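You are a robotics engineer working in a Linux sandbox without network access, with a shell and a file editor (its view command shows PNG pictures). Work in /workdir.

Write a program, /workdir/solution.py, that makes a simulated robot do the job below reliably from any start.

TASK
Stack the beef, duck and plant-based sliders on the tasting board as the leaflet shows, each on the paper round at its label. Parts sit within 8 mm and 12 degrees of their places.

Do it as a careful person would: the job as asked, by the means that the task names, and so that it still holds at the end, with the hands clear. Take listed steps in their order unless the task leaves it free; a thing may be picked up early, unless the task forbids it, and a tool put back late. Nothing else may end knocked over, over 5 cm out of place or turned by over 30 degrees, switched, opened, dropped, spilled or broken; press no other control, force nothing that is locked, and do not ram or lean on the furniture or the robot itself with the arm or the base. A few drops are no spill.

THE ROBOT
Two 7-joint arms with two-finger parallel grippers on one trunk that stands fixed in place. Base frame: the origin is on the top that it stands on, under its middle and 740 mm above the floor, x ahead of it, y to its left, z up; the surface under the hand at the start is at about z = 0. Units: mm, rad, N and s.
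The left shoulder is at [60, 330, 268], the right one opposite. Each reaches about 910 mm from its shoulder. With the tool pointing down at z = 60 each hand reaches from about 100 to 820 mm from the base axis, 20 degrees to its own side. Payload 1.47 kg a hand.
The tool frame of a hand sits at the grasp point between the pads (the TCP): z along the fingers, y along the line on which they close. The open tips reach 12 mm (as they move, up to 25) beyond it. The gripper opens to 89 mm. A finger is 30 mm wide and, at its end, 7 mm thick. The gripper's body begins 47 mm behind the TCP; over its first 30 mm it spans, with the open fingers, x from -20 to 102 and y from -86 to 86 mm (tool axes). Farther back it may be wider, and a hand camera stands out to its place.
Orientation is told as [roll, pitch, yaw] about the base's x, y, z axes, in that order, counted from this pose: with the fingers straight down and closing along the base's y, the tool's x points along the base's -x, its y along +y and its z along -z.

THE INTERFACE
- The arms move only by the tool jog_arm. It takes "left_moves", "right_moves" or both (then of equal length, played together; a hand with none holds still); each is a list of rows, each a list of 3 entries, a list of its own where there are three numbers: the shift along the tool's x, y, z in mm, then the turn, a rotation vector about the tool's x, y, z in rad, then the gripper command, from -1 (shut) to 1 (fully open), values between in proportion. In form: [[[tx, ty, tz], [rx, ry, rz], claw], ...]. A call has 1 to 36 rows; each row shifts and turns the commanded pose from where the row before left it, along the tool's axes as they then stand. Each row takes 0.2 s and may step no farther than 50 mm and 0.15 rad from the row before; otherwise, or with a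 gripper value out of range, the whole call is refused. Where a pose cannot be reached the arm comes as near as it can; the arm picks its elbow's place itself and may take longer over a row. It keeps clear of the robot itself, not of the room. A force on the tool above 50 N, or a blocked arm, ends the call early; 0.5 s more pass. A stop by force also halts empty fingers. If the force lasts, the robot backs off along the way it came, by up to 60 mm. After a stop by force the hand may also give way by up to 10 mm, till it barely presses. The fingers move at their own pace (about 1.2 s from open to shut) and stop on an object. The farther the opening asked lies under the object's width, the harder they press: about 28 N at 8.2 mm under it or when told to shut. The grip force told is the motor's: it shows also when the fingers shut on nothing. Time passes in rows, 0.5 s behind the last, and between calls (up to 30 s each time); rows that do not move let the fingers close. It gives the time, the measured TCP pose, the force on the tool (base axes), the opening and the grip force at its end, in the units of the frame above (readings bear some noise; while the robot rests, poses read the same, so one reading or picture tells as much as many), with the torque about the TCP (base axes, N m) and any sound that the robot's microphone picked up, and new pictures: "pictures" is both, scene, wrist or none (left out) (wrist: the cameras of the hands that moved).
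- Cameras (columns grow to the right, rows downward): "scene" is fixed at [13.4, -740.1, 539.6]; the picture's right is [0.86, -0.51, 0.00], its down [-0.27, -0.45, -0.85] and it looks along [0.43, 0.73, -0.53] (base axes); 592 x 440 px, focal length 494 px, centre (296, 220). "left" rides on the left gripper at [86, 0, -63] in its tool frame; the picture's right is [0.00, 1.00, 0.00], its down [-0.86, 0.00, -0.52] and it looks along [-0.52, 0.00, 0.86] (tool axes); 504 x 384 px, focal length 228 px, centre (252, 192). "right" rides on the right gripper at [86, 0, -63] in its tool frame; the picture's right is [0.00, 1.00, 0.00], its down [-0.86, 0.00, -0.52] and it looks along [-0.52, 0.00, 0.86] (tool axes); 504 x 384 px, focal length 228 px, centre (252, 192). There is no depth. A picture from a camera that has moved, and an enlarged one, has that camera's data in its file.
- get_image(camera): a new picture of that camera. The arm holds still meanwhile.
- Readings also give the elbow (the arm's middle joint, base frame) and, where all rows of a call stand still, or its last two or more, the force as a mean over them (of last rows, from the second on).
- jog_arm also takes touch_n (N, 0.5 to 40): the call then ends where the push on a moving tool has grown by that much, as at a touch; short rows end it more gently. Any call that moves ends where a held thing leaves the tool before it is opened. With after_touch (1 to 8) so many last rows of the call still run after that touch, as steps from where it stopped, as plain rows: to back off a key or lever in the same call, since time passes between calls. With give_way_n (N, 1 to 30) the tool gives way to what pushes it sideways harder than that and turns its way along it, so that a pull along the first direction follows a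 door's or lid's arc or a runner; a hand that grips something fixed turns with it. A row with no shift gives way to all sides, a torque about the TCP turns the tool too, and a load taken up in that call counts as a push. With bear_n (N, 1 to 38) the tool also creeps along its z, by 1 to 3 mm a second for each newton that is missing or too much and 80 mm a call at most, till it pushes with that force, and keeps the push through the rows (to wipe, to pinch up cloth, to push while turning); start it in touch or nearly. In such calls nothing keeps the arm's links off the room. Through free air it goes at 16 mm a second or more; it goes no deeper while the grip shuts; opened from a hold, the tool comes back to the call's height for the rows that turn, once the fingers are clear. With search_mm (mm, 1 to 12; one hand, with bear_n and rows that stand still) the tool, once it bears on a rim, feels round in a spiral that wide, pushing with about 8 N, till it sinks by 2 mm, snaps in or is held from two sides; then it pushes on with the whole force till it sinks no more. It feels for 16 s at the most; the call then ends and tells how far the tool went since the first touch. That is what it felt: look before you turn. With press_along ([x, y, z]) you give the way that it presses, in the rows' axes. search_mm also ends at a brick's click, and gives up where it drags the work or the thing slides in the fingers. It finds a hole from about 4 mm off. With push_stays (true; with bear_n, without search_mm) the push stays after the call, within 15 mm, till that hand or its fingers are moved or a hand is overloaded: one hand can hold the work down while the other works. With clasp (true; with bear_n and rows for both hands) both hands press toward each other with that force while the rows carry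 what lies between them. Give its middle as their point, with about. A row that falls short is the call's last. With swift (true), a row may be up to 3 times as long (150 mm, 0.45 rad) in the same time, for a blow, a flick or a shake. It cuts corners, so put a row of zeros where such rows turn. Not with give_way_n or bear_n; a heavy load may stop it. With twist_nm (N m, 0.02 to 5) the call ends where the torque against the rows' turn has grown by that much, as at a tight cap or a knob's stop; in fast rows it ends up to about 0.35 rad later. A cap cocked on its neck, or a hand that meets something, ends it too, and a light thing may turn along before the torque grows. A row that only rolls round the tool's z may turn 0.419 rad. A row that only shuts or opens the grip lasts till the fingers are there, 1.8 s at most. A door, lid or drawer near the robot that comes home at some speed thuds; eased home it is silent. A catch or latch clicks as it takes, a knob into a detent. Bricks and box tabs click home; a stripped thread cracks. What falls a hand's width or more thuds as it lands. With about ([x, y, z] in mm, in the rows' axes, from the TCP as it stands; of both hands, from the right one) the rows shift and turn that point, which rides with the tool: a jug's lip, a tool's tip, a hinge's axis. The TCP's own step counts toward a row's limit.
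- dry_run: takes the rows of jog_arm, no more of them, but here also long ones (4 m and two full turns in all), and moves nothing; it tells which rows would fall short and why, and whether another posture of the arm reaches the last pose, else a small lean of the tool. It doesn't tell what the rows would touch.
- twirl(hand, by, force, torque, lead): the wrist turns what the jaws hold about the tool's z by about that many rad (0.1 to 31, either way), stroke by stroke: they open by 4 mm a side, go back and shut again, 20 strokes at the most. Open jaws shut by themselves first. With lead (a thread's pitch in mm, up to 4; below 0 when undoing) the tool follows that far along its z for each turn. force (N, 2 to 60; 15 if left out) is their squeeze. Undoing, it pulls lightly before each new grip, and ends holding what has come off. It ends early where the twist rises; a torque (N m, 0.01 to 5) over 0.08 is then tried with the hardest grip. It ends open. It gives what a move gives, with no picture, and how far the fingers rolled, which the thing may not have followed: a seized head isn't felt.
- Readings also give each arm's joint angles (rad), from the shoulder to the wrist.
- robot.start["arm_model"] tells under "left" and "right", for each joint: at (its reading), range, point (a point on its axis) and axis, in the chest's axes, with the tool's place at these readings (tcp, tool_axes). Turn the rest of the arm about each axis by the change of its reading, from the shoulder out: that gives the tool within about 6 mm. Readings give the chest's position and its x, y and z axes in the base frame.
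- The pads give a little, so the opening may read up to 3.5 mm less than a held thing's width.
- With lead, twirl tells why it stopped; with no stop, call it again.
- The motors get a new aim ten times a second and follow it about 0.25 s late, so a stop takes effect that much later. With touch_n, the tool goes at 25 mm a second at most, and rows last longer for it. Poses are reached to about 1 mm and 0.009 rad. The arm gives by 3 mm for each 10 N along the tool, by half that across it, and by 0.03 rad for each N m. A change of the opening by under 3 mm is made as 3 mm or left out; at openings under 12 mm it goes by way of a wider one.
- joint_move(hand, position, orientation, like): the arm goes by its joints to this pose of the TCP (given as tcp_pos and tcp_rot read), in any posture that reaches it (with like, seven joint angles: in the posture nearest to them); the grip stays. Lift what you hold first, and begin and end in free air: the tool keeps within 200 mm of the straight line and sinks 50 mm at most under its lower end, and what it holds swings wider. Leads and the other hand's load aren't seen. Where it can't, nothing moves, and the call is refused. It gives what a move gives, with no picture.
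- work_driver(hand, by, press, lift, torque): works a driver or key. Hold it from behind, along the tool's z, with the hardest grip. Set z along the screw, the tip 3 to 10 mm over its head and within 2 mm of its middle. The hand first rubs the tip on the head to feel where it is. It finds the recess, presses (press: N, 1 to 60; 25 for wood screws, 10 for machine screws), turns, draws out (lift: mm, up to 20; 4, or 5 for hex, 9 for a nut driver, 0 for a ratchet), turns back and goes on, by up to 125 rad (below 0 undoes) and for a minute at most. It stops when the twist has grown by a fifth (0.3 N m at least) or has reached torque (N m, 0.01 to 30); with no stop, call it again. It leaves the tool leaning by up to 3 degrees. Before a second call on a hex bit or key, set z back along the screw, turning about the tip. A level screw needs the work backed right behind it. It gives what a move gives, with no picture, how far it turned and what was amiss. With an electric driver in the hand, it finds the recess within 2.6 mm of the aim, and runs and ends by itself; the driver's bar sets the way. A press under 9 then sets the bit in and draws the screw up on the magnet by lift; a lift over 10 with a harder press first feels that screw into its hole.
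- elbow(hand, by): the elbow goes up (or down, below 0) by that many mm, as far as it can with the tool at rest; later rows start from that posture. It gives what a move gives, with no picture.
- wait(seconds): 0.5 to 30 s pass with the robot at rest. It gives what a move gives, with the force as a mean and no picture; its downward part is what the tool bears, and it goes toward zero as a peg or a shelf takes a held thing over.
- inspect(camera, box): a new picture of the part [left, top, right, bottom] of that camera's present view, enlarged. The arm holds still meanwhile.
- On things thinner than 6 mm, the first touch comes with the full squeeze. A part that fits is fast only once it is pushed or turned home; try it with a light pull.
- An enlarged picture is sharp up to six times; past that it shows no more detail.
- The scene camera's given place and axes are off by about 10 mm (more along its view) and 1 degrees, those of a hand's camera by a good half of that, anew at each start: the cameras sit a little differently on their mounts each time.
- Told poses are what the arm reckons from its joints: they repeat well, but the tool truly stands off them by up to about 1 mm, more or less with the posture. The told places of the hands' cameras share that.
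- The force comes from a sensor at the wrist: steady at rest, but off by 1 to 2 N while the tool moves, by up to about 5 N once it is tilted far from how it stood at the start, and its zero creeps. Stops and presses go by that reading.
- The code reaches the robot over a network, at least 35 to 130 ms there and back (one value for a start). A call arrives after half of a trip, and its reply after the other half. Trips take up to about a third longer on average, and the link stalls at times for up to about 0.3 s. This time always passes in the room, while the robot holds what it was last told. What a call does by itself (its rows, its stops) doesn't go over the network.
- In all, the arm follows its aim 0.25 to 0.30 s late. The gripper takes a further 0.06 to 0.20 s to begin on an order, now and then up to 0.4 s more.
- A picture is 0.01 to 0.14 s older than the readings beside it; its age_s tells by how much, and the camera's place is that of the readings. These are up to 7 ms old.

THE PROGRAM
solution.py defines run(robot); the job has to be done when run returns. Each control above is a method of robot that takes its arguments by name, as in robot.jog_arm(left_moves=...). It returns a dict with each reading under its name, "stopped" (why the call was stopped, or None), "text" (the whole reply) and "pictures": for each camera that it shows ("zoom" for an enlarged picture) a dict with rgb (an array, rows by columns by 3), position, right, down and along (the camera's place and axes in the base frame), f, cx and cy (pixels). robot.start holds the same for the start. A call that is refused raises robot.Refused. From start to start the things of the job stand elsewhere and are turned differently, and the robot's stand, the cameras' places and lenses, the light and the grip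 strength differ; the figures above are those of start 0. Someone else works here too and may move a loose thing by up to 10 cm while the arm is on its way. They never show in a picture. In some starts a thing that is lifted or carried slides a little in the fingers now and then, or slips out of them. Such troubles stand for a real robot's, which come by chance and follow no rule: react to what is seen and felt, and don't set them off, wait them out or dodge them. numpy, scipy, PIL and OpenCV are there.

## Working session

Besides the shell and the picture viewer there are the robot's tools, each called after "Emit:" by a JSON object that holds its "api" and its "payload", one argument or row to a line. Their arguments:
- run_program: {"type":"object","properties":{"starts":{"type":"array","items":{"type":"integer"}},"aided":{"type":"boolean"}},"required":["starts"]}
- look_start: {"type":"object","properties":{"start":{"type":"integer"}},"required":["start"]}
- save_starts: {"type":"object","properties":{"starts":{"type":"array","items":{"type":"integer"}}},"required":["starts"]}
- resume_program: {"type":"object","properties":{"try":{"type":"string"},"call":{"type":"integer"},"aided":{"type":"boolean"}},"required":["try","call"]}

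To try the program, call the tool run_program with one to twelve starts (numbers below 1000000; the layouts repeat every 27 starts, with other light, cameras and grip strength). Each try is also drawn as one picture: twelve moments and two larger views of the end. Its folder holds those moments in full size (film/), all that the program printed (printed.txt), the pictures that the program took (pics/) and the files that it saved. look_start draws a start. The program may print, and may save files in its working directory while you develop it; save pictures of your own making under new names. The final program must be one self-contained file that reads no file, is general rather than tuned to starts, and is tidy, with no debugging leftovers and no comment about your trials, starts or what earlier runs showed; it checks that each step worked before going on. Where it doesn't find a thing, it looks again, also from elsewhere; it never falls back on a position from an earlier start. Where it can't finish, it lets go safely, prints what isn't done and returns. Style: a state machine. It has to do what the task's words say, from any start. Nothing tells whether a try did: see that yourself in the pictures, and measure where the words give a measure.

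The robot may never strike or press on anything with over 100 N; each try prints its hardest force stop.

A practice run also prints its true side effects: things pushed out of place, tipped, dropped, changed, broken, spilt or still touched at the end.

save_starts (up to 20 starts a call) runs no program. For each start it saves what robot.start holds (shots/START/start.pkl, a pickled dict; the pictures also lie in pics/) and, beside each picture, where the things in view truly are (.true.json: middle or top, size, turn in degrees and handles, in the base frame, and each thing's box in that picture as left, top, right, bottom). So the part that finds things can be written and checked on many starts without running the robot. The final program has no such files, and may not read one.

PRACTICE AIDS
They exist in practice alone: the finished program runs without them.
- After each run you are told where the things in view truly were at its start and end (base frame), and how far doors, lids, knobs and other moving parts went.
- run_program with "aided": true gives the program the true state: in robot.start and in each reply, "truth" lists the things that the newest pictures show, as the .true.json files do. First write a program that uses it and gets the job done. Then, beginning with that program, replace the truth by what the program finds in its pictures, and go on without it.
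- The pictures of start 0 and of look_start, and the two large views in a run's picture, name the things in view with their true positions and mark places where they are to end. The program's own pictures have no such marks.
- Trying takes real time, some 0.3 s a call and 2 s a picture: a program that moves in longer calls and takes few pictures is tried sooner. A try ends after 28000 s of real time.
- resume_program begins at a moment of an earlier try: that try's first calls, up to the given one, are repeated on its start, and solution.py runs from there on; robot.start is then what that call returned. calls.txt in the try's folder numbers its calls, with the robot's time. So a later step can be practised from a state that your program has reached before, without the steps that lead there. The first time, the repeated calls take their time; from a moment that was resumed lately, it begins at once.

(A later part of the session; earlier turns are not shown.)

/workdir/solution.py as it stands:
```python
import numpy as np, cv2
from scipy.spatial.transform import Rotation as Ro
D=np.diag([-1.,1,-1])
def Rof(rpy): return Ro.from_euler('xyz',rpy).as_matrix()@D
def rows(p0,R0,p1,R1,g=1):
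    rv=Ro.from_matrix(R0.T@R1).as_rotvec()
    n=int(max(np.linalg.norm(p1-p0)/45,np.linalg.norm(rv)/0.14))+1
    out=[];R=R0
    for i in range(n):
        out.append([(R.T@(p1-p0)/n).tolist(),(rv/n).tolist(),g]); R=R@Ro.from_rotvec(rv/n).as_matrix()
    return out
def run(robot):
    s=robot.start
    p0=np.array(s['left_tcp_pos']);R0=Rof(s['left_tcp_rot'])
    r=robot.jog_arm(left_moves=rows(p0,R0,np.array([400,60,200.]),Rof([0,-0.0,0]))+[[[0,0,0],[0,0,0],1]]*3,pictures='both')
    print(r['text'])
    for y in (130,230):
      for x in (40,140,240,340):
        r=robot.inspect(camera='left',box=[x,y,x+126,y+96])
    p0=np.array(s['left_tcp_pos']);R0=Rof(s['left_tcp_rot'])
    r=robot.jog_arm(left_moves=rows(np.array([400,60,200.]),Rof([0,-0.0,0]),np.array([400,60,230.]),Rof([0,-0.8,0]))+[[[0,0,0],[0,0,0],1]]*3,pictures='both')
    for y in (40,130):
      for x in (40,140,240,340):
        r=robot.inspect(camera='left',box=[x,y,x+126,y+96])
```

View /workdir/view/a.png

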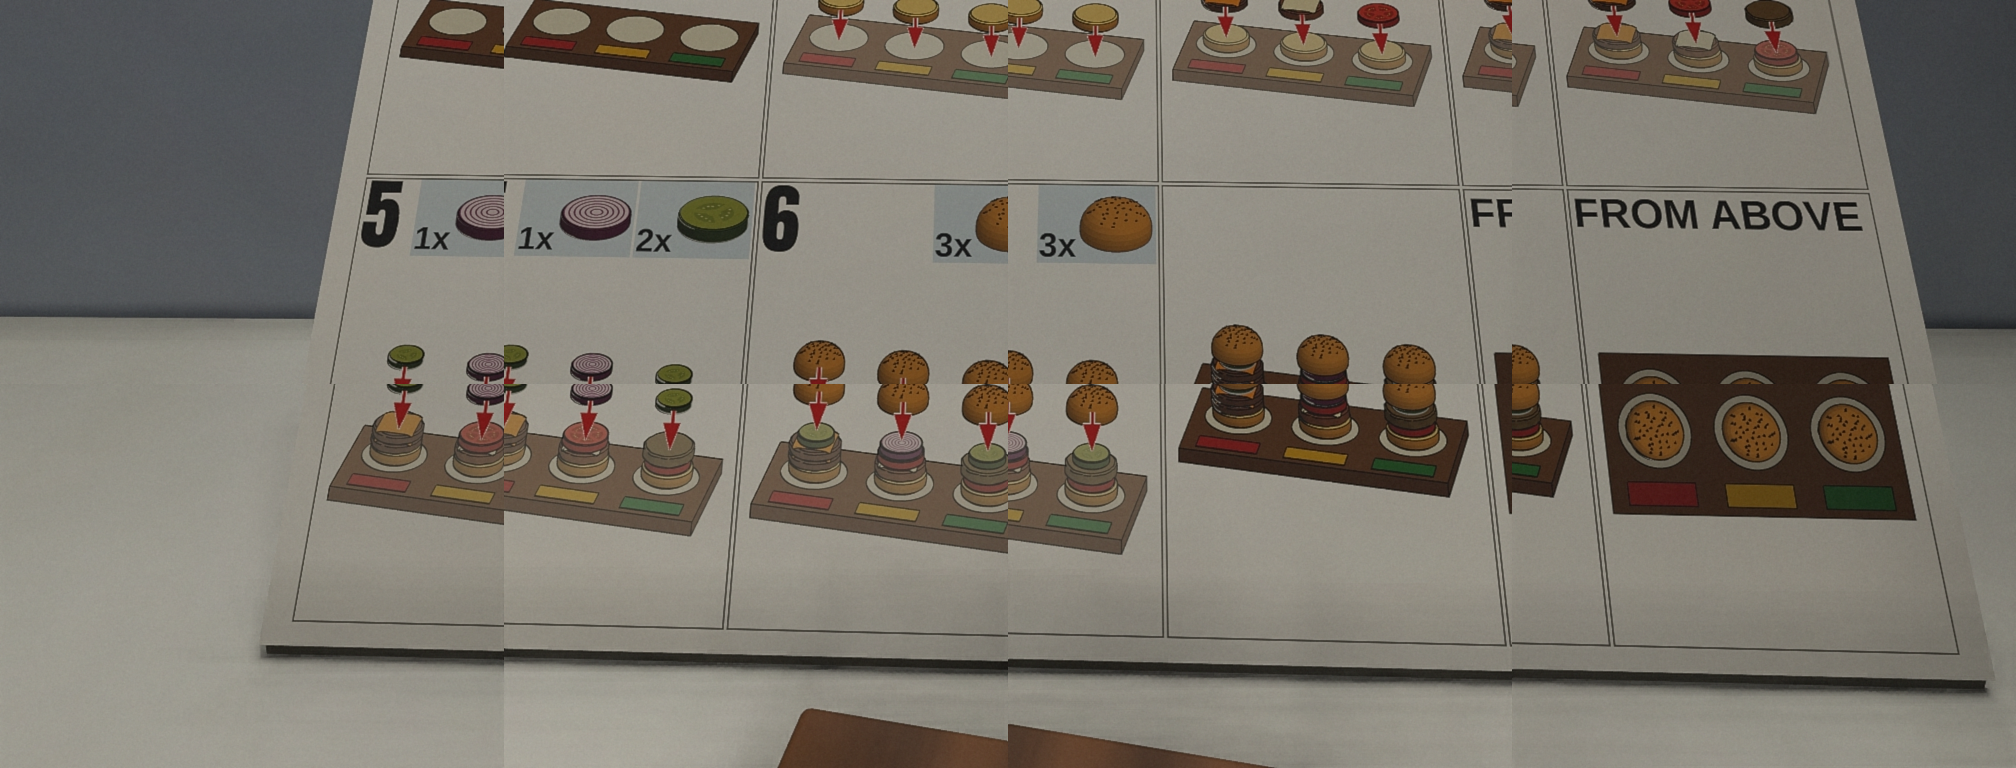

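```bash
cd /workdir; cat > dev/leaf.py <<'E'
import cv2,numpy as np,pickle
# rectify the leaflet from the start pictures: search the leaflet pose (x,y,yaw) against a reference
def load(i,c): return pickle.load(open(f'shots/{i}/start.pkl','rb'))['pictures'][c]
def warp(c,x,y,yaw,s=1.0):
    a=np.radians(yaw); u=np.array([np.cos(a),np.sin(a),0]); b=np.array([-np.sin(a),np.cos(a),0])
    o=np.array([x,y,0])-b*96
    t=np.radians(62); v=b*np.cos(t)+np.array([0,0,np.sin(t)])
    R=np.array([c['right'],c['down'],c['along']]);K=np.array([[c['f'],0,c['cx']-.5],[0,c['f'],c['cy']-.5],[0,0,1]])
    H=K@R@np.column_stack([u/s,-v/s,o-u*220+v*310-c['position']])
    return cv2.warpPerspective(c['rgb'],H,(int(440*s),int(320*s)),flags=cv2.WARP_INVERSE_MAP|cv2.INTER_CUBIC)
ref=warp(load(39,'scene'),597,70,-97)
def hp(im):
    g=np.log(im.astype(np.float32).mean(2)+10); return cv2.GaussianBlur(g,(0,0),3)-cv2.GaussianBlur(g,(0,0),12)
ref=warp(load(16,'scene'),600,47,-90)
sift=cv2.SIFT_create(contrastThreshold=0.01)
def norm(im):
    g=cv2.cvtColor(im,cv2.COLOR_RGB2GRAY); return cv2.createCLAHE(3,(4,4)).apply(g)
import json
ref=warp(load(18,'scene'),608,-69,-94)
kr,dr=sift.detectAndCompute(norm(ref),None)
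out=[]
for i in range(40):
    by=[t for t in json.load(open(f'shots/{i}/pics/000_scene.true.json'))['things'] if 'board' in t['name']][0]['centre'][1]
    best=None
    for cam in ('scene','left','right'):
      for dy in (-80,0,80):
        w=warp(load(i,cam),600,by+dy,-90)
        k,d=sift.detectAndCompute(norm(w),None)
        if d is None or len(k)<5: continue
        m=[a for a,b in cv2.BFMatcher().knnMatch(d,dr,k=2) if a.distance<0.85*b.distance]
        if len(m)<8: continue
        H,inl=cv2.findHomography(np.float32([k[a.queryIdx].pt for a in m]),np.float32([kr[a.trainIdx].pt for a in m]),cv2.RANSAC,4)
        if H is None: continue
        sc=inl.sum()*(3 if cam=='scene' else 1)
        if best is None or sc>best[0]: best=(sc,cv2.warpPerspective(w,H,(440,320)))
    im=best[1] if best else ref*0
    im=np.clip(im*(220/max(np.percentile(im,85),1)),0,255).astype(np.uint8)[20:,:,::-1].copy()
    cv2.putText(im,str(i),(5,20),0,0.7,(0,0,255),2); out.append(im)
cv2.imwrite('view/a.png',np.vstack([np.hstack(out[i:i+5]) for i in range(0,30,5)]))
E
python3 dev/leaf.py
cat > dev/base.py <<'E'
import numpy as np, cv2, pickle
from scipy.spatial.transform import Rotation as Ro
D=np.diag([-1.,1,-1])
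def Rof(rpy): return Ro.from_euler('xyz',rpy).as_matrix()@D
def claw(w): return float(np.clip(2*w/89.-1,-1,1))
class A:
    def __init__(s,robot,side):
        s.r=robot;s.s=side;s.last=robot.start;s.g=1.
    @property
    def p(s): return np.array(s.last[s.s+'_tcp_pos'])
    @property
    def R(s): return Rof(s.last[s.s+'_tcp_rot'])
    def rows(s,p1,R1,step=40):
        p0,R0=s.p,s.R;p1=np.array(p1,float)
        rv=Ro.from_matrix(R0.T@R1).as_rotvec()
        n=int(max(np.linalg.norm(p1-p0)/step,np.linalg.norm(rv)/0.14))+1
        out=[];R=R0
        for i in range(n):
            out.append([(R.T@(p1-p0)/n).tolist(),(rv/n).tolist(),s.g]); R=R@Ro.from_rotvec(rv/n).as_matrix()
        return out
    def jog(s,rows,**k):
        s.last=s.r.jog_arm(**{s.s+'_moves':rows},**k); return s.last
    def go(s,p,yaw=0,pitch=0,step=40,still=2,**k):
        return s.jog(s.rows(p,Rof([0,pitch,yaw]),step)+[[[0,0,0],[0,0,0],s.g]]*still,**k)
    def grip(s,w,n=3,**k):
        s.g=claw(w); return s.jog([[[0,0,0],[0,0,0],s.g]]*n,**k)
    def show(s,t=''):
        l=s.last; print(t,'t',l['clock'],s.s[0],l[s.s+'_tcp_pos'],l[s.s+'_tcp_rot'],'F',l[s.s+'_contact_force'],'w',l[s.s+'_grip_width'],'ff',l[s.s+'_finger_force'],l['stopped'] or '')
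E
cat dev/base.py > solution.py; cat >> solution.py <<'E'
def run(robot):
    a=A(robot,'right')
    a.go([330,-80,60],-1.5); a.show()
    print(robot.dry_run(right_moves=a.rows([400,400,40],Rof([0,0,0.]),step=100))['text'])
    d=robot.dry_run(right_moves=a.rows([400,100,40],Rof([0,0,0.]),step=100));print(d)
    for w in (89,75,65,56,50,40,30):
        a.go([330,-80,32],-1.5); a.grip(w); a.show(f'cmd {w}')
        a.go([330,-80,5],-1.5,step=1,still=0,touch_n=2); a.show(' touch')
        if w==89: print(a.last['text'])
        a.last=robot.wait(seconds=0.5); a.show(' wait')
E
```

```text
(no output)
```

Emit:
{"api": "run_program", "payload": {
  "starts": [0],
  "aided": true
}}

```text
start 0: the program ran to its end; ended at 53 s after 31 calls; force stops 0; side effects: none; picture: runs/006_start0/film.png
truly, at the start (base frame, mm): tasting board middle [334.0, 68.0, 8.0], turned -11.0 degrees; slider bun heel middle [274.0, 427.0, 12.0], turned -77.0 degrees; cheddar beef patty middle [245.0, -197.0, 10.0], turned -87.0 degrees; cheddar beef patty middle [338.0, -363.0, 10.0], turned -87.0 degrees; pickle slice middle [253.0, -367.0, 9.0], turned -87.0 degrees; sesame slider crown middle [357.0, 446.0, 18.0], turned -77.0 degrees; slider bun heel middle [292.0, 344.0, 12.0], turned -77.0 degrees; white cheese duck patty middle [419.0, -275.0, 11.0], turned -87.0 degrees; tomato slice middle [330.0, -194.0, 9.0], turned -87.0 degrees; red onion slice middle [334.0, -278.0, 9.0], turned -87.0 degrees; sesame slider crown middle [375.0, 363.0, 18.0], turned -77.0 degrees; slider bun heel middle [310.0, 261.0, 12.0], turned -77.0 degrees; tomato slice middle [423.0, -359.0, 9.0], turned -87.0 degrees; plain plant-based patty middle [249.0, -282.0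, 11.0], turned -87.0 degrees; pickle slice middle [415.0, -190.0, 9.0], turned -87.0 degrees; sesame slider crown middle [393.0, 280.0, 18.0], turned -77.0 degrees
truly, at the end (base frame, mm): tasting board middle [334.0, 68.0, 8.0], turned -11.0 degrees; cheddar beef patty middle [245.0, -197.0, 10.0], turned -87.0 degrees; cheddar beef patty middle [338.0, -363.0, 10.0], turned -87.0 degrees; pickle slice middle [253.0, -367.0, 9.0], turned -87.0 degrees; sesame slider crown middle [357.0, 446.0, 18.0], turned -77.0 degrees; slider bun heel middle [292.0, 344.0, 12.0], turned -77.0 degrees; white cheese duck patty middle [419.0, -275.0, 11.0], turned -87.0 degrees; tomato slice middle [330.0, -194.0, 9.0], turned -87.0 degrees; red onion slice middle [334.0, -278.0, 9.0], turned -87.0 degrees; sesame slider crown middle [375.0, 363.0, 18.0], turned -77.0 degrees; slider bun heel middle [310.0, 261.0, 12.0], turned -77.0 degrees; tomato slice middle [423.0, -359.0, 9.0], turned -87.0 degrees; plain plant-based patty middle [249.0, -282.0, 11.0], turned -87.0 degrees; pickle slice middle [415.0, -190.0, 9.0], turned -87.0 degrees; sesame slider crown middle [393.0, 280.0, 18.0], turned -77.0 degrees; shallow filling pan middle [334.0, -278.0, 6.0], turned -87.0 degrees

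 touch t 18.5 r [329.2, -80.2, 17.5] [0.0, 0.002, -1.501] F [0.2, 0.1, 0.2] w 74.8 ff 0.1 stopped in row 16 (right hand): the force on the tool changed by as much as was asked; the commanded pose now lies on the row's line, as far along as the tool got
 wait t 19.6 r [329.2, -80.1, 17.6] [0.002, 0.002, -1.501] F [0.2, 0.0, 0.2] w 74.8 ff 0.4 
cmd 65 t 22.4 r [330.1, -80.0, 32.2] [-0.005, -0.007, -1.501] F [0.3, 0.0, -0.1] w 64.7 ff 0.1 
 touch t 25.7 r [330.4, -79.9, 20.2] [0.0, 0.0, -1.501] F [0.0, 0.4, 0.2] w 64.7 ff 0.1 stopped in row 14 (right hand): the force on the tool changed by as much as was asked; the commanded pose now lies on the row's line, as far along as the tool got
 wait t 26.8 r [330.5, -79.9, 20.2] [0.0, 0.0, -1.501] F [0.0, 0.5, -0.1] w 64.7 ff 0.1 
cmd 56 t 29.6 r [330.1, -80.2, 32.0] [0.0, 0.0, -1.501] F [-0.1, 0.3, -0.4] w 56.0 ff 0.1 
 touch t 32.6 r [329.9, -80.2, 21.9] [0.0, 0.0, -1.501] F [0.4, 0.2, 0.6] w 56.0 ff 0.1 stopped in row 12 (right hand): the force on the tool changed by as much as was asked; the commanded pose now lies on the row's line, as far along as the tool got
 wait t 33.7 r [329.9, -80.2, 21.9] [0.0, 0.0, -1.501] F [0.1, 0.3, 0.3] w 56.0 ff 0.1 
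cmd 50 t 36.3 r [330.2, -79.7, 32.7] [0.0, 0.0, -1.501] F [0.3, 0.2, 0.3] w 50.1 ff 0.1 
 touch t 39.0 r [330.0, -79.5, 23.0] [0.0, 0.0, -1.501] F [-0.1, 0.5, -0.3] w 50.1 ff 0.1 stopped in row 11 (right hand): the force on the tool changed by as much as was asked; the commanded pose now lies on the row's line, as far along as the tool got
 wait t 40.1 r [330.0, -79.5, 23.1] [0.0, 0.0, -1.501] F [0.2, 0.1, -0.3] w 50.1 ff 0.0 
cmd 40 t 42.8 r [329.2, -80.5, 31.8] [0.0, 0.0, -1.501] F [0.3, 0.7, -0.3] w 40.0 ff 0.0 
 touch t 45.4 r [329.9, -79.6, 24.4] [0.0, 0.0, -1.501] F [0.0, 0.4, 0.5] w 40.0 ff 0.2 stopped in row 10 (right hand): the force on the tool changed by as much as was asked; the commanded pose now lies on the row's line, as far along as the tool got
 wait t 46.4 r [330.0, -79.6, 24.4] [0.0, 0.0, -1.501] F [0.1, 0.5, 0.1] w 40.0 ff 0.0 
cmd 30 t 49.0 r [329.5, -80.1, 32.2] [0.0, 0.0, -1.501] F [0.7, 0.1, -0.3] w 30.0 ff 0.0 
 touch t 51.4 r [329.7, -80.0, 25.0] [0.0, 0.0, -1.501] F [0.5, 0.6, 0.8] w 30.0 ff 0.0 stopped in row 9 (right hand): the force on the tool changed by as much as was asked; the commanded pose now lies on the row's line, as far along as the tool got
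 wait t 52.5 r [329.7, -80.2, 25.0] [0.0, 0.0, -1.501] F [0.4, 0.7, 0.4] w 30.0 ff 0.0
```

View /workdir/view/a.png

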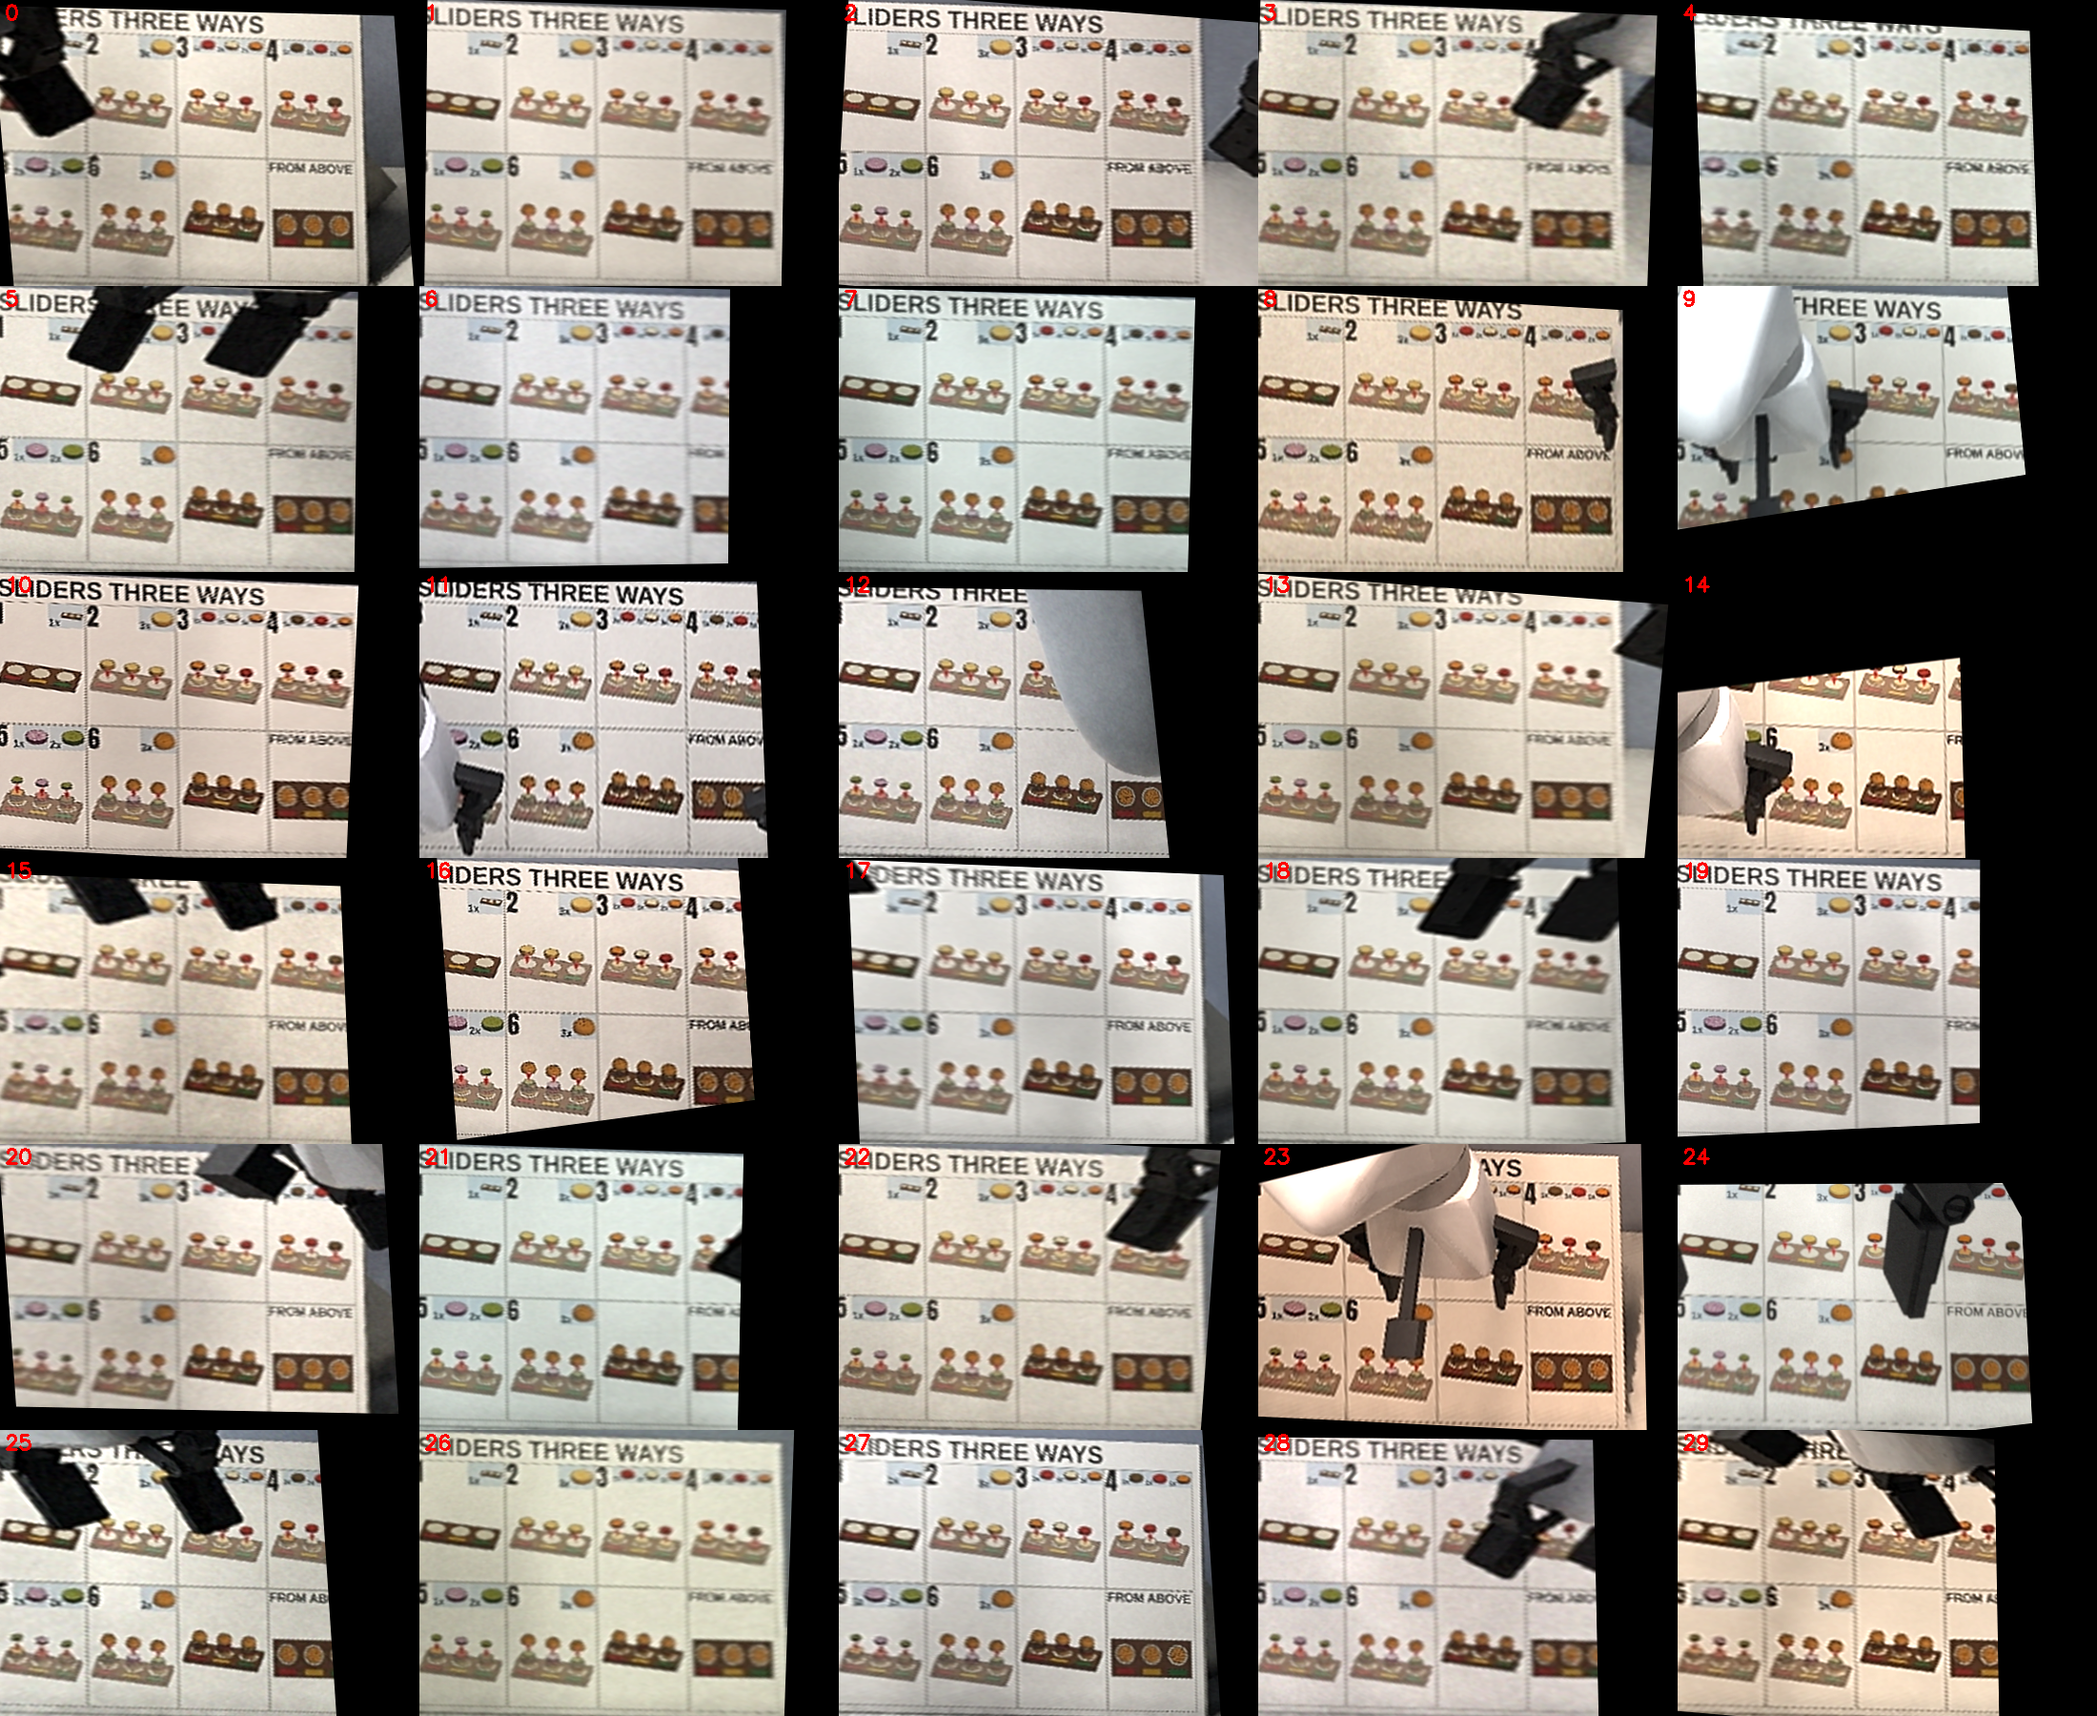

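```bash
cd /workdir; head -c 3500 runs/006_start0/printed.txt
cat dev/base.py > solution.py; cat >> solution.py <<'E'
def tip(w): return np.interp(w,[30,40,50,56,65,75,89],[25,24.4,23,21.9,20.2,17.5,12.3])
def run(robot):
    T=robot.start['truth']; T=T['things'] if isinstance(T,dict) else T
    for side,names in (('right',['cheddar','white','plain','tomato','onion','pickle']),('left',['heel','crown'])):
        a=A(robot,side); a.last=robot.wait(seconds=0.5)
        for n in names:
            t=[t for t in T if n in t['name']][0]; x,y,_=t['centre']; d=t['size'][0]
            yaw=np.radians(t['yaw']+90)
            if side=='left': yaw+=0.3
            else: yaw-=np.pi/2*0
            a.g=claw(d+12)
            a.go([x,y,100],yaw); a.go([x,y,4+1.2+tip(d-2)],yaw,step=15); a.show(n)
            for s in (-1,0,1,2):
                a.grip(d-s,n=4); l=a.last
                print('  ask',d-s,'w',l[side+'_grip_width'],'ff',l[side+'_finger_force'],l[side+'_contact_force'])
                a.grip(d+5)
            a.go([x,y,100],yaw)
        a.go([300,-300 if side=='right' else 300,200],0)
E
```

```text
 t 3.2 r [330.4, -80.6, 59.9] [0.003, -0.002, -1.497] F [-0.2, 0.2, 0.0] w 88.8 ff 0.1 
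right hand would fall short: row 6, 10, 11 (row 6: the arm would meet the other arm; short by 11.0 mm and 0.035 rad; no clear posture reaches the last pose from here)
{'stopped': None, 'text': 'right hand would fall short: row 9, 10, 11 (row 9: the arm would meet the other arm; short by 7.0 mm and 0.052 rad; no clear posture reaches the last pose from here; it does with the tool turned by [0.192, -0.192, 0.0] rad about the base axes)', 'right hand would fall short': 'row 9, 10, 11 (row 9: the arm would meet the other arm; short by 7.0 mm and 0.052 rad; no clear posture reaches the last pose from here; it does with the tool turned by [0.192, -0.192, 0.0] rad about the base axes)', 'truth': [{'name': 'tasting board', 'centre': [334.0, 68.0, 8.0], 'size': [290.0, 130.0, 16.0], 'yaw': -11.0, 'tilt': 0, 'foot_top_z': [0.0, 16.0]}, {'name': 'slider bun heel', 'centre': [274.0, 427.0, 12.0], 'size': [56.0, 56.0, 16.0], 'yaw': -77.0, 'tilt': 0, 'foot_top_z': [4.0, 20.0]}, {'name': 'cheddar beef patty', 'centre': [245.0, -197.0, 10.0], 'size': [56.0, 56.0, 11.0], 'yaw': -87.0, 'tilt': 0, 'foot_top_z': [4.0, 15.0]}, {'name': 'cheddar beef patty', 'centre': [338.0, -363.0, 10.0], 'size': [56.0, 56.0, 11.0], 'yaw': -87.0, 'tilt': 0, 'foot_top_z': [4.0, 15.0]}, {'name': 'pickle slice', 'centre': [253.0, -367.0, 9.0], 'size': [40.0, 40.0, 9.0], 'yaw': -87.0, 'tilt': 0, 'foot_top_z': [4.0, 13.0]}, {'name': 'sesame slider crown', 'centre': [357.0, 446.0, 18.0], 'size': [56.0, 53.0, 28.0], 'yaw': -77.0, 'tilt': 0, 'foot_top_z': [4.0, 32.0]}, {'name': 'slider bun heel', 'centre': [292.0, 344.0, 12.0], 'size': [56.0, 56.0, 16.0], 'yaw': -77.0, 'tilt': 0, 'foot_top_z': [4.0, 20.0]}, {'name': 'white cheese duck patty', 'centre': [419.0, -275.0, 11.0], 'size': [54.0, 54.0, 13.0], 'yaw': -87.0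, 'tilt': 0, 'foot_top_z': [4.0, 17.0]}, {'name': 'tomato slice', 'centre': [330.0, -194.0, 9.0], 'size': [50.0, 50.0, 10.0], 'yaw': -87.0, 'tilt': 0, 'foot_top_z': [4.0, 14.0]}, {'name': 'red onion slice', 'centre': [334.0, -278.0, 9.0], 'size': [46.0, 46.0, 9.0], 'yaw': -87.0, 'tilt': 0, 'foot_top_z': [4.0, 13.0]}, {'name': 'sesame slider crown', 'centre': [375.0, 363.0, 18.0], 'size': [56.0, 53.0, 28.0], 'yaw': -77.0, 'tilt': 0, 'foot_top_z': [4.0, 32.0]}, {'name': 'slider bun heel', 'centre': [310.0, 261.0, 12.0], 'size': [56.0, 56.0, 16.0], 'yaw': -77.0, 'tilt': 0, 'foot_top_z': [4.0, 20.0]}, {'name': 'tomato slice', 'centre': [423.0, -359.0, 9.0], 'size': [50.0, 50.0, 10.0], 'yaw': -87.0, 'tilt': 0, 'foot_top_z': [4.0, 14.0]}, {'name': 'plain plant-based patty', 'centre': [249.0, -282.0, 11.0], 'size': [55.0, 55.0, 14.0], 'yaw': -87.0, 'tilt': 0, 'foot_top_z': [4.0, 18.0]}, {'name': 'pickle slice', 'centre': [415.0, -190.0, 9.0], 'size': [40.0, 40.0, 9.0], 'yaw': -87.0, 'tilt': 0, 'foot_top_z': [4.0, 13.0]}, {'name': 'sesame slider crown', 'centre': [393.0, 280.0, 18.0], 'size': [56.0, 53.0, 28.0], 'yaw': -77.0, 'tilt': 0, 'foot_top_z': [4.0, 32.0]}], 'pictures': {}}
cmd 89 t 5.7 r [330.3, -79.6, 32.2] [-0.002, 0.003, -1.506] F [-0.1, 0.2, 0.1] w 88.8 ff 0.1 
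 touch t 10.7 r [330.6, -79.5, 12.5] [-0.001, 0.004, -1.498] F [0.1, 0.4, 0.4] w 88.8 ff 0.1 stopped in row 22 (right hand): the force on the tool changed by as much as was asked; the commanded pose now lies on the row's line, as far along as the tool got
clock: 10.7
left_tcp_pos: [452.2, 96.5, 273.1]
left_tcp_rot: [0.0, 0.
```

Emit:
{"api": "run_program", "payload": {
  "starts": [0],
  "aided": true
}}

```text
start 0: the program ran to its end; ended at 151 s after 92 calls; force stops 0; side effects: none; picture: runs/007_start0/film.png
truly, at the start (base frame, mm): tasting board middle [334.0, 68.0, 8.0], turned -11.0 degrees; slider bun heel middle [274.0, 427.0, 12.0], turned -77.0 degrees; cheddar beef patty middle [245.0, -197.0, 10.0], turned -87.0 degrees; cheddar beef patty middle [338.0, -363.0, 10.0], turned -87.0 degrees; pickle slice middle [253.0, -367.0, 9.0], turned -87.0 degrees; sesame slider crown middle [357.0, 446.0, 18.0], turned -77.0 degrees; slider bun heel middle [292.0, 344.0, 12.0], turned -77.0 degrees; white cheese duck patty middle [419.0, -275.0, 11.0], turned -87.0 degrees; tomato slice middle [330.0, -194.0, 9.0], turned -87.0 degrees; red onion slice middle [334.0, -278.0, 9.0], turned -87.0 degrees; sesame slider crown middle [375.0, 363.0, 18.0], turned -77.0 degrees; slider bun heel middle [310.0, 261.0, 12.0], turned -77.0 degrees; tomato slice middle [423.0, -359.0, 9.0], turned -87.0 degrees; plain plant-based patty middle [249.0, -282.0, 11.0], turned -87.0 degrees; pickle slice middle [415.0, -190.0, 9.0], turned -87.0 degrees; sesame slider crown middle [393.0, 280.0, 18.0], turned -77.0 degrees
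truly, at the end (base frame, mm): tasting board middle [334.0, 68.0, 8.0], turned -11.0 degrees; cheddar beef patty middle [245.0, -198.0, 10.0], turned -87.0 degrees; cheddar beef patty middle [338.0, -363.0, 10.0], turned -87.0 degrees; pickle slice middle [253.0, -367.0, 9.0], turned -87.0 degrees; slider bun heel middle [292.0, 344.0, 12.0], turned -77.0 degrees; white cheese duck patty middle [419.0, -274.0, 11.0], turned -87.0 degrees; tomato slice middle [315.0, -217.0, 8.0], turned -88.0 degrees; red onion slice middle [334.0, -278.0, 9.0], turned -87.0 degrees; sesame slider crown middle [375.0, 363.0, 18.0], turned -77.0 degrees; slider bun heel middle [310.0, 261.0, 12.0], turned -77.0 degrees; tomato slice middle [423.0, -359.0, 9.0], turned -87.0 degrees; plain plant-based patty middle [249.0, -282.0, 11.0], turned -87.0 degrees; pickle slice middle [415.0, -190.0, 9.0], turned -87.0 degrees; sesame slider crown middle [393.0, 280.0, 18.0], turned -77.0 degrees; shallow filling pan middle [334.0, -278.0, 6.0], turned -87.0 degrees; shallow bun pan middle [333.0, 353.0, 6.0], turned -77.0 degrees
cheddar t 5.5 r [244.3, -197.7, 27.4] [0.0, 0.002, 0.054] F [0.2, 0.5, -0.1] w 68.0 ff 0.1 
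  ask 57.0 w 56.8 ff 0.1 [0.2, 0.5, -0.2]
  ask 56.0 w 56.0 ff 0.3 [0.0, 0.3, -0.1]
  ask 55.0 w 56.0 ff 1.7 [0.2, 0.5, 0.1]
  ask 54.0 w 56.0 ff 4.6 [-0.1, 0.3, 0.4]
white t 23.2 r [418.7, -274.3, 27.3] [0.002, -0.003, 0.053] F [0.6, 0.2, 0.2] w 66.4 ff 0.0 
  ask 55.0 w 55.2 ff 0.0 [0.5, 0.1, 0.1]
  ask 54.0 w 54.3 ff 0.1 [0.7, 0.1, -0.1]
  ask 53.0 w 53.6 ff 0.6 [0.5, 0.1, 0.0]
  ask 52.0 w 52.8 ff 2.4 [0.4, 0.1, 0.8]
plain t 41.7 r [249.1, -282.1, 27.2] [-0.002, -0.004, 0.05] F [0.1, 0.9, 0.1] w 67.6 ff 0.1 
  ask 56.0 w 55.6 ff 0.1 [0.1, 0.7, 0.1]
  ask 55.0 w 54.9 ff 0.8 [0.2, 0.7, 0.6]
  ask 54.0 w 54.3 ff 1.6 [0.0, 0.7, 0.9]
  ask 53.0 w 54.0 ff 1.9 [-0.3, 0.2, 1.0]
tomato t 59.4 r [330.1, -194.2, 31.0] [-0.009, -0.002, 0.049] F [-1.4, -1.0, 7.9] w 64.0 ff 2.5 
  ask 51.0 w 52.4 ff 4.6 [-2.1, -4.2, 12.6]
  ask 50.0 w 50.1 ff 0.2 [0.5, -0.3, 1.0]
  ask 49.0 w 49.1 ff 0.7 [1.2, 0.4, 1.7]
  ask 48.0 w 48.4 ff 0.2 [0.2, 0.0, 2.7]
onion t 78.7 r [334.6, -277.7, 28.9] [-0.003, 0.0, 0.049] F [0.3, 0.1, -0.4] w 58.4 ff 0.1 
  ask 47.0 w 47.2 ff 0.1 [0.1, 0.0, -0.2]
  ask 46.0 w 46.4 ff 0.1 [0.2, 0.1, 0.0]
  ask 45.0 w 45.6 ff 0.7 [0.2, -0.1, -0.1]
  ask 44.0 w 44.9 ff 2.6 [0.0, 0.0, -0.1]
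pickle t 95.7 r [252.7, -367.5, 29.7] [-0.002, -0.002, 0.056] F [0.7, 0.2, 0.0] w 50.4 ff 0.1 
  ask 41.0 w 41.6 ff 0.0 [0.9, 0.2, -0.2]
  ask 40.0 w 39.6 ff 0.0 [0.6, 0.3, -0.2]
  ask 39.0 w 38.7 ff 1.1 [0.6, 0.3, -0.1]
  ask 38.0 w 38.0 ff 0.7 [0.6, 0.3, 0.3]
heel t 117.7 l [274.3, 426.9, 27.9] [0.001, 0.004, 0.53] F [0.3, -0.2, 0.1] w 68.0 ff 0.1 
  ask 57.0 w 56.8 ff 0.1 [0.3, -0.2, 0.1]
  ask 56.0 w 56.0 ff 0.0 [0.1, -0.2, 0.0]
  ask 55.0 w 54.9 ff 0.1 [0.2, -0.3, 0.0]
  ask 54.0 w 54.0 ff 0.3 [0.1, -0.4, 0.4]
crown t 134.9 l [356.8, 445.8, 28.1] [0.004, 0.002, 0.524] F [0.1, -0.1, 0.4] w 68.0 ff 0.0 
  ask 57.0 w 57.2 ff 0.0 [-0.1, -0.1, 0.1]
  ask 56.0 w 56.0 ff 0.1 [-0.1, -0.2, 0.0]
  ask 55.0 w 55.2 ff 0.1 [0.0, -0.2, -0.1]
  ask 54.0 w 54.0 ff 0.0 [0.1, -0.2, 0.0]
```

```bash
cd /workdir; cat dev/base.py > solution.py; cat >> solution.py <<'E'
def tip(w): return np.interp(w,[30,40,50,56,65,75,89],[25,24.4,23,21.9,20.2,17.5,12.3])
def run(robot):
    for side,names in (('right',['cheddar','white','plain','tomato','onion','pickle']),('left',['heel','crown'])):
        a=A(robot,side); a.last=robot.wait(seconds=0.5)
        for n in names:
            T=a.last['truth']
            t=[t for t in T if n in t['name']][-1]; x,y,_=t['centre']; d=t['size'][0]
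            yaw=np.radians(t['yaw']+90)
            if side=='left': yaw+=0.3
            a.g=claw(d+12)
            a.go([x,y,80],yaw,pictures='wrist')
            t=min([t for t in a.last['truth'] if n in t['name']],key=lambda t:np.hypot(t['centre'][0]-x,t['centre'][1]-y)); print(n,x,y,t['centre']);x,y,_=t['centre']
            a.go([x,y,4+1.2+tip(d-2)],yaw,step=15)
            o=[]
            for s in ((1.5,2,2.5,3,3.5,4,5) if side=='right' else (2,3,4,5,6,7,8,10,12,14,2,3,4,5)):
                a.grip(d-s,n=4); l=a.last
                o.append((s,round(d-l[side+'_grip_width'],1),l[side+'_finger_force']))
                if s==3:
                    l=robot.wait(seconds=3);o.append(('later',round(d-l[side+'_grip_width'],1),l[side+'_finger_force']))
                a.grip(d+5)
            print('  ',o)
            a.go([x,y,100],yaw,pictures='wrist')
        a.go([300,-300 if side=='right' else 300,200],0,pictures='both')
E
```

```text
(no output)
```

Emit:
{"api": "run_program", "payload": {
  "starts": [1],
  "aided": true
}}

```text
start 1: the program crashed; ended at 65 s after 37 calls; force stops 0; side effects: none; picture: runs/008_start1/film.png
truly, at the start (base frame, mm): tasting board middle [285.0, -43.0, 8.0], turned -95.0 degrees; slider bun heel middle [335.0, 406.0, 12.0], turned -105.0 degrees; cheddar beef patty middle [202.0, -326.0, 10.0], turned -75.0 degrees; cheddar beef patty middle [329.0, -467.0, 10.0], turned -75.0 degrees; pickle slice middle [247.0, -490.0, 9.0], turned -75.0 degrees; sesame slider crown middle [418.0, 383.0, 18.0], turned -105.0 degrees; slider bun heel middle [313.0, 324.0, 12.0], turned -105.0 degrees; white cheese duck patty middle [388.0, -363.0, 11.0], turned -75.0 degrees; tomato slice middle [284.0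, -303.0, 9.0], turned -75.0 degrees; red onion slice middle [306.0, -385.0, 9.0], turned -75.0 degrees; sesame slider crown middle [395.0, 301.0, 18.0], turned -105.0 degrees; slider bun heel middle [291.0, 242.0, 12.0], turned -105.0 degrees; tomato slice middle [411.0, -445.0, 9.0], turned -75.0 degrees; plain plant-based patty middle [224.0, -408.0, 11.0], turned -75.0 degrees; pickle slice middle [366.0, -281.0, 9.0], turned -75.0 degrees; sesame slider crown middle [373.0, 219.0, 18.0], turned -105.0 degrees
truly, at the end (base frame, mm): tasting board middle [285.0, -43.0, 8.0], turned -95.0 degrees; slider bun heel middle [335.0, 406.0, 12.0], turned -105.0 degrees; cheddar beef patty middle [329.0, -467.0, 10.0], turned -75.0 degrees; sesame slider crown middle [418.0, 383.0, 18.0], turned -105.0 degrees; slider bun heel middle [313.0, 324.0, 12.0], turned -105.0 degrees; white cheese duck patty middle [388.0, -363.0, 11.0], turned -75.0 degrees; tomato slice middle [284.0, -303.0, 9.0], turned -75.0 degrees; red onion slice middle [306.0, -385.0, 9.0], turned -75.0 degrees; sesame slider crown middle [395.0, 301.0, 18.0], turned -105.0 degrees; slider bun heel middle [291.0, 242.0, 12.0], turned -105.0 degrees; tomato slice middle [411.0, -445.0, 9.0], turned -75.0 degrees; pickle slice middle [366.0, -281.0, 9.0], turned -75.0 degrees; sesame slider crown middle [373.0, 219.0, 18.0], turned -105.0 degrees; shallow filling pan middle [306.0, -385.0, 6.0], turned -75.0 degrees; leaflet middle [605.0, -84.0, 133.0], turned -93.0 degrees; shallow bun pan middle [354.0, 313.0, 6.0], turned -105.0 degrees
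cheddar 329.0 -467.0 [329.0, -467.0, 10.0]
   [(1.5, 0.1, 3.9), (2, 0.5, 6.3), (2.5, 0.5, 5.4), (3, 0.5, 7.2), ('later', 0.5, 7.4), (3.5, 0.5, 7.7), (4, 0.5, 10.5), (5, 0.5, 14.4)]
white 388.0 -363.0 [388.0, -363.0, 11.0]
   [(1.5, 1.2, 0.0), (2, 1.9, 0.2), (2.5, 1.9, 0.1), (3, 2.7, 1.0), ('later', 2.7, 0.5), (3.5, 3.1, 1.9), (4, 3.1, 2.2), (5, 3.8, 4.0)]
Traceback (most recent call last):
  File "solution.py", line 35, in run
    t=[t for t in T if n in t['name']][-1]; x,y,_=t['centre']; d=t['size'][0]
      ~~~~~~~~~~~~~~~~~~~~~~~~~~~~~~~~^^^^
IndexError: list index out of range
```

```bash
cd /workdir; sed -i "s/T=a.last\['truth'\]/T=robot.start['truth']/" solution.py
```

```text
(no output)
```

Emit:
{"api": "run_program", "payload": {
  "starts": [1],
  "aided": true
}}

```text
start 1: the program ran to its end; ended at 322 s after 178 calls; force stops 0; side effects: none; picture: runs/009_start1/film.png
truly, at the start (base frame, mm): tasting board middle [285.0, -43.0, 8.0], turned -95.0 degrees; slider bun heel middle [335.0, 406.0, 12.0], turned -105.0 degrees; cheddar beef patty middle [202.0, -326.0, 10.0], turned -75.0 degrees; cheddar beef patty middle [329.0, -467.0, 10.0], turned -75.0 degrees; pickle slice middle [247.0, -490.0, 9.0], turned -75.0 degrees; sesame slider crown middle [418.0, 383.0, 18.0], turned -105.0 degrees; slider bun heel middle [313.0, 324.0, 12.0], turned -105.0 degrees; white cheese duck patty middle [388.0, -363.0, 11.0], turned -75.0 degrees; tomato slice middle [284.0, -303.0, 9.0], turned -75.0 degrees; red onion slice middle [306.0, -385.0, 9.0], turned -75.0 degrees; sesame slider crown middle [395.0, 301.0, 18.0], turned -105.0 degrees; slider bun heel middle [291.0, 242.0, 12.0], turned -105.0 degrees; tomato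 slice middle [411.0, -445.0, 9.0], turned -75.0 degrees; plain plant-based patty middle [224.0, -408.0, 11.0], turned -75.0 degrees; pickle slice middle [366.0, -281.0, 9.0], turned -75.0 degrees; sesame slider crown middle [373.0, 219.0, 18.0], turned -105.0 degrees
truly, at the end (base frame, mm): tasting board middle [285.0, -43.0, 8.0], turned -95.0 degrees; slider bun heel middle [336.0, 406.0, 12.0], turned -105.0 degrees; cheddar beef patty middle [202.0, -326.0, 10.0], turned -75.0 degrees; cheddar beef patty middle [329.0, -467.0, 10.0], turned -75.0 degrees; pickle slice middle [247.0, -490.0, 9.0], turned -75.0 degrees; sesame slider crown middle [418.0, 383.0, 18.0], turned -105.0 degrees; slider bun heel middle [313.0, 324.0, 12.0], turned -105.0 degrees; white cheese duck patty middle [388.0, -363.0, 11.0], turned -75.0 degrees; tomato slice middle [284.0, -303.0, 9.0], turned -75.0 degrees; red onion slice middle [306.0, -385.0, 9.0], turned -75.0 degrees; sesame slider crown middle [395.0, 301.0, 18.0], turned -105.0 degrees; slider bun heel middle [290.0, 242.0, 12.0], turned -106.0 degrees; tomato slice middle [411.0, -445.0, 9.0], turned -75.0 degrees; plain plant-based patty middle [224.0, -408.0, 11.0], turned -75.0 degrees; pickle slice middle [366.0, -281.0, 9.0], turned -75.0 degrees; sesame slider crown middle [372.0, 219.0, 18.0], turned -106.0 degrees
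cheddar 329.0 -467.0 [329.0, -467.0, 10.0]
   [(1.5, 0.1, 3.9), (2, 0.5, 6.3), (2.5, 0.5, 5.4), (3, 0.5, 7.2), ('later', 0.5, 7.4), (3.5, 0.5, 7.7), (4, 0.5, 10.5), (5, 0.5, 14.4)]
white 388.0 -363.0 [388.0, -363.0, 11.0]
   [(1.5, 1.9, 0.1), (2, 1.6, 0.6), (2.5, 1.9, 1.0), (3, 2.3, 1.7), ('later', 2.3, 1.7), (3.5, 2.7, 1.8), (4, 2.7, 2.7), (5, 3.5, 3.8)]
plain 224.0 -408.0 [224.0, -408.0, 11.0]
   [(1.5, 1.0, 2.0), (2, 1.4, 1.8), (2.5, 1.4, 2.3), (3, -3.9, 1.6), ('later', 2.6, 1.0), (3.5, 2.9, 1.5), (4, 2.9, 2.3), (5, 3.7, 3.8)]
tomato 411.0 -445.0 [411.0, -445.0, 9.0]
   [(1.5, 1.0, 0.6), (2, 1.7, 0.0), (2.5, 2.1, 1.0), (3, 2.9, 0.7), ('later', 2.9, 1.0), (3.5, 3.6, 0.6), (4, 4.4, 1.3), (5, 5.2, 1.3)]
onion 306.0 -385.0 [306.0, -385.0, 9.0]
   [(1.5, 0.8, 0.7), (2, 0.4, 0.9), (2.5, 1.5, 3.8), (3, 1.5, 3.3), ('later', 1.5, 3.5), (3.5, 1.9, 4.9), (4, 1.9, 4.9), (5, 2.3, 8.2)]
pickle 366.0 -281.0 [366.0, -281.0, 9.0]
   [(1.5, 1.2, 0.7), (2, 2.0, 0.4), (2.5, 2.4, 0.8), (3, 3.5, 1.1), ('later', 3.5, 0.7), (3.5, 3.1, 1.6), (4, 3.5, 1.3), (5, 4.7, 2.5)]
heel 291.0 242.0 [291.0, 242.0, 12.0]
   [(2, 2.0, 0.2), (3, 2.0, 0.1), ('later', 2.4, 0.1), (4, 3.6, 1.5), (5, 4.3, 2.0), (6, 5.1, 2.1), (7, 5.8, 3.4), (8, 7.4, 3.7), (10, 8.5, 5.6), (12, 9.6, 6.7), (14, 10.8, 8.3), (2, 1.7, 0.6), (3, 2.8, 1.3), ('later', 3.2, 0.7), (4, 3.6, 1.3), (5, 4.7, 2.0)]
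crown 373.0 219.0 [373.0, 219.0, 18.0]
   [(2, 2.4, 0.0), (3, 2.8, 1.0), ('later', 2.8, 0.8), (4, -4.4, 0.0), (5, 3.9, 2.9), (6, 4.3, 3.6), (7, 5.1, 7.3), (8, 5.5, 9.5), (10, 5.8, 14.5), (12, 5.8, 17.3), (14, 8.1, 23.0), (2, 1.7, 0.0), (3, 2.8, 0.1), ('later', 2.8, 0.1), (4, 3.6, 0.0), (5, 4.3, 1.2)]
```

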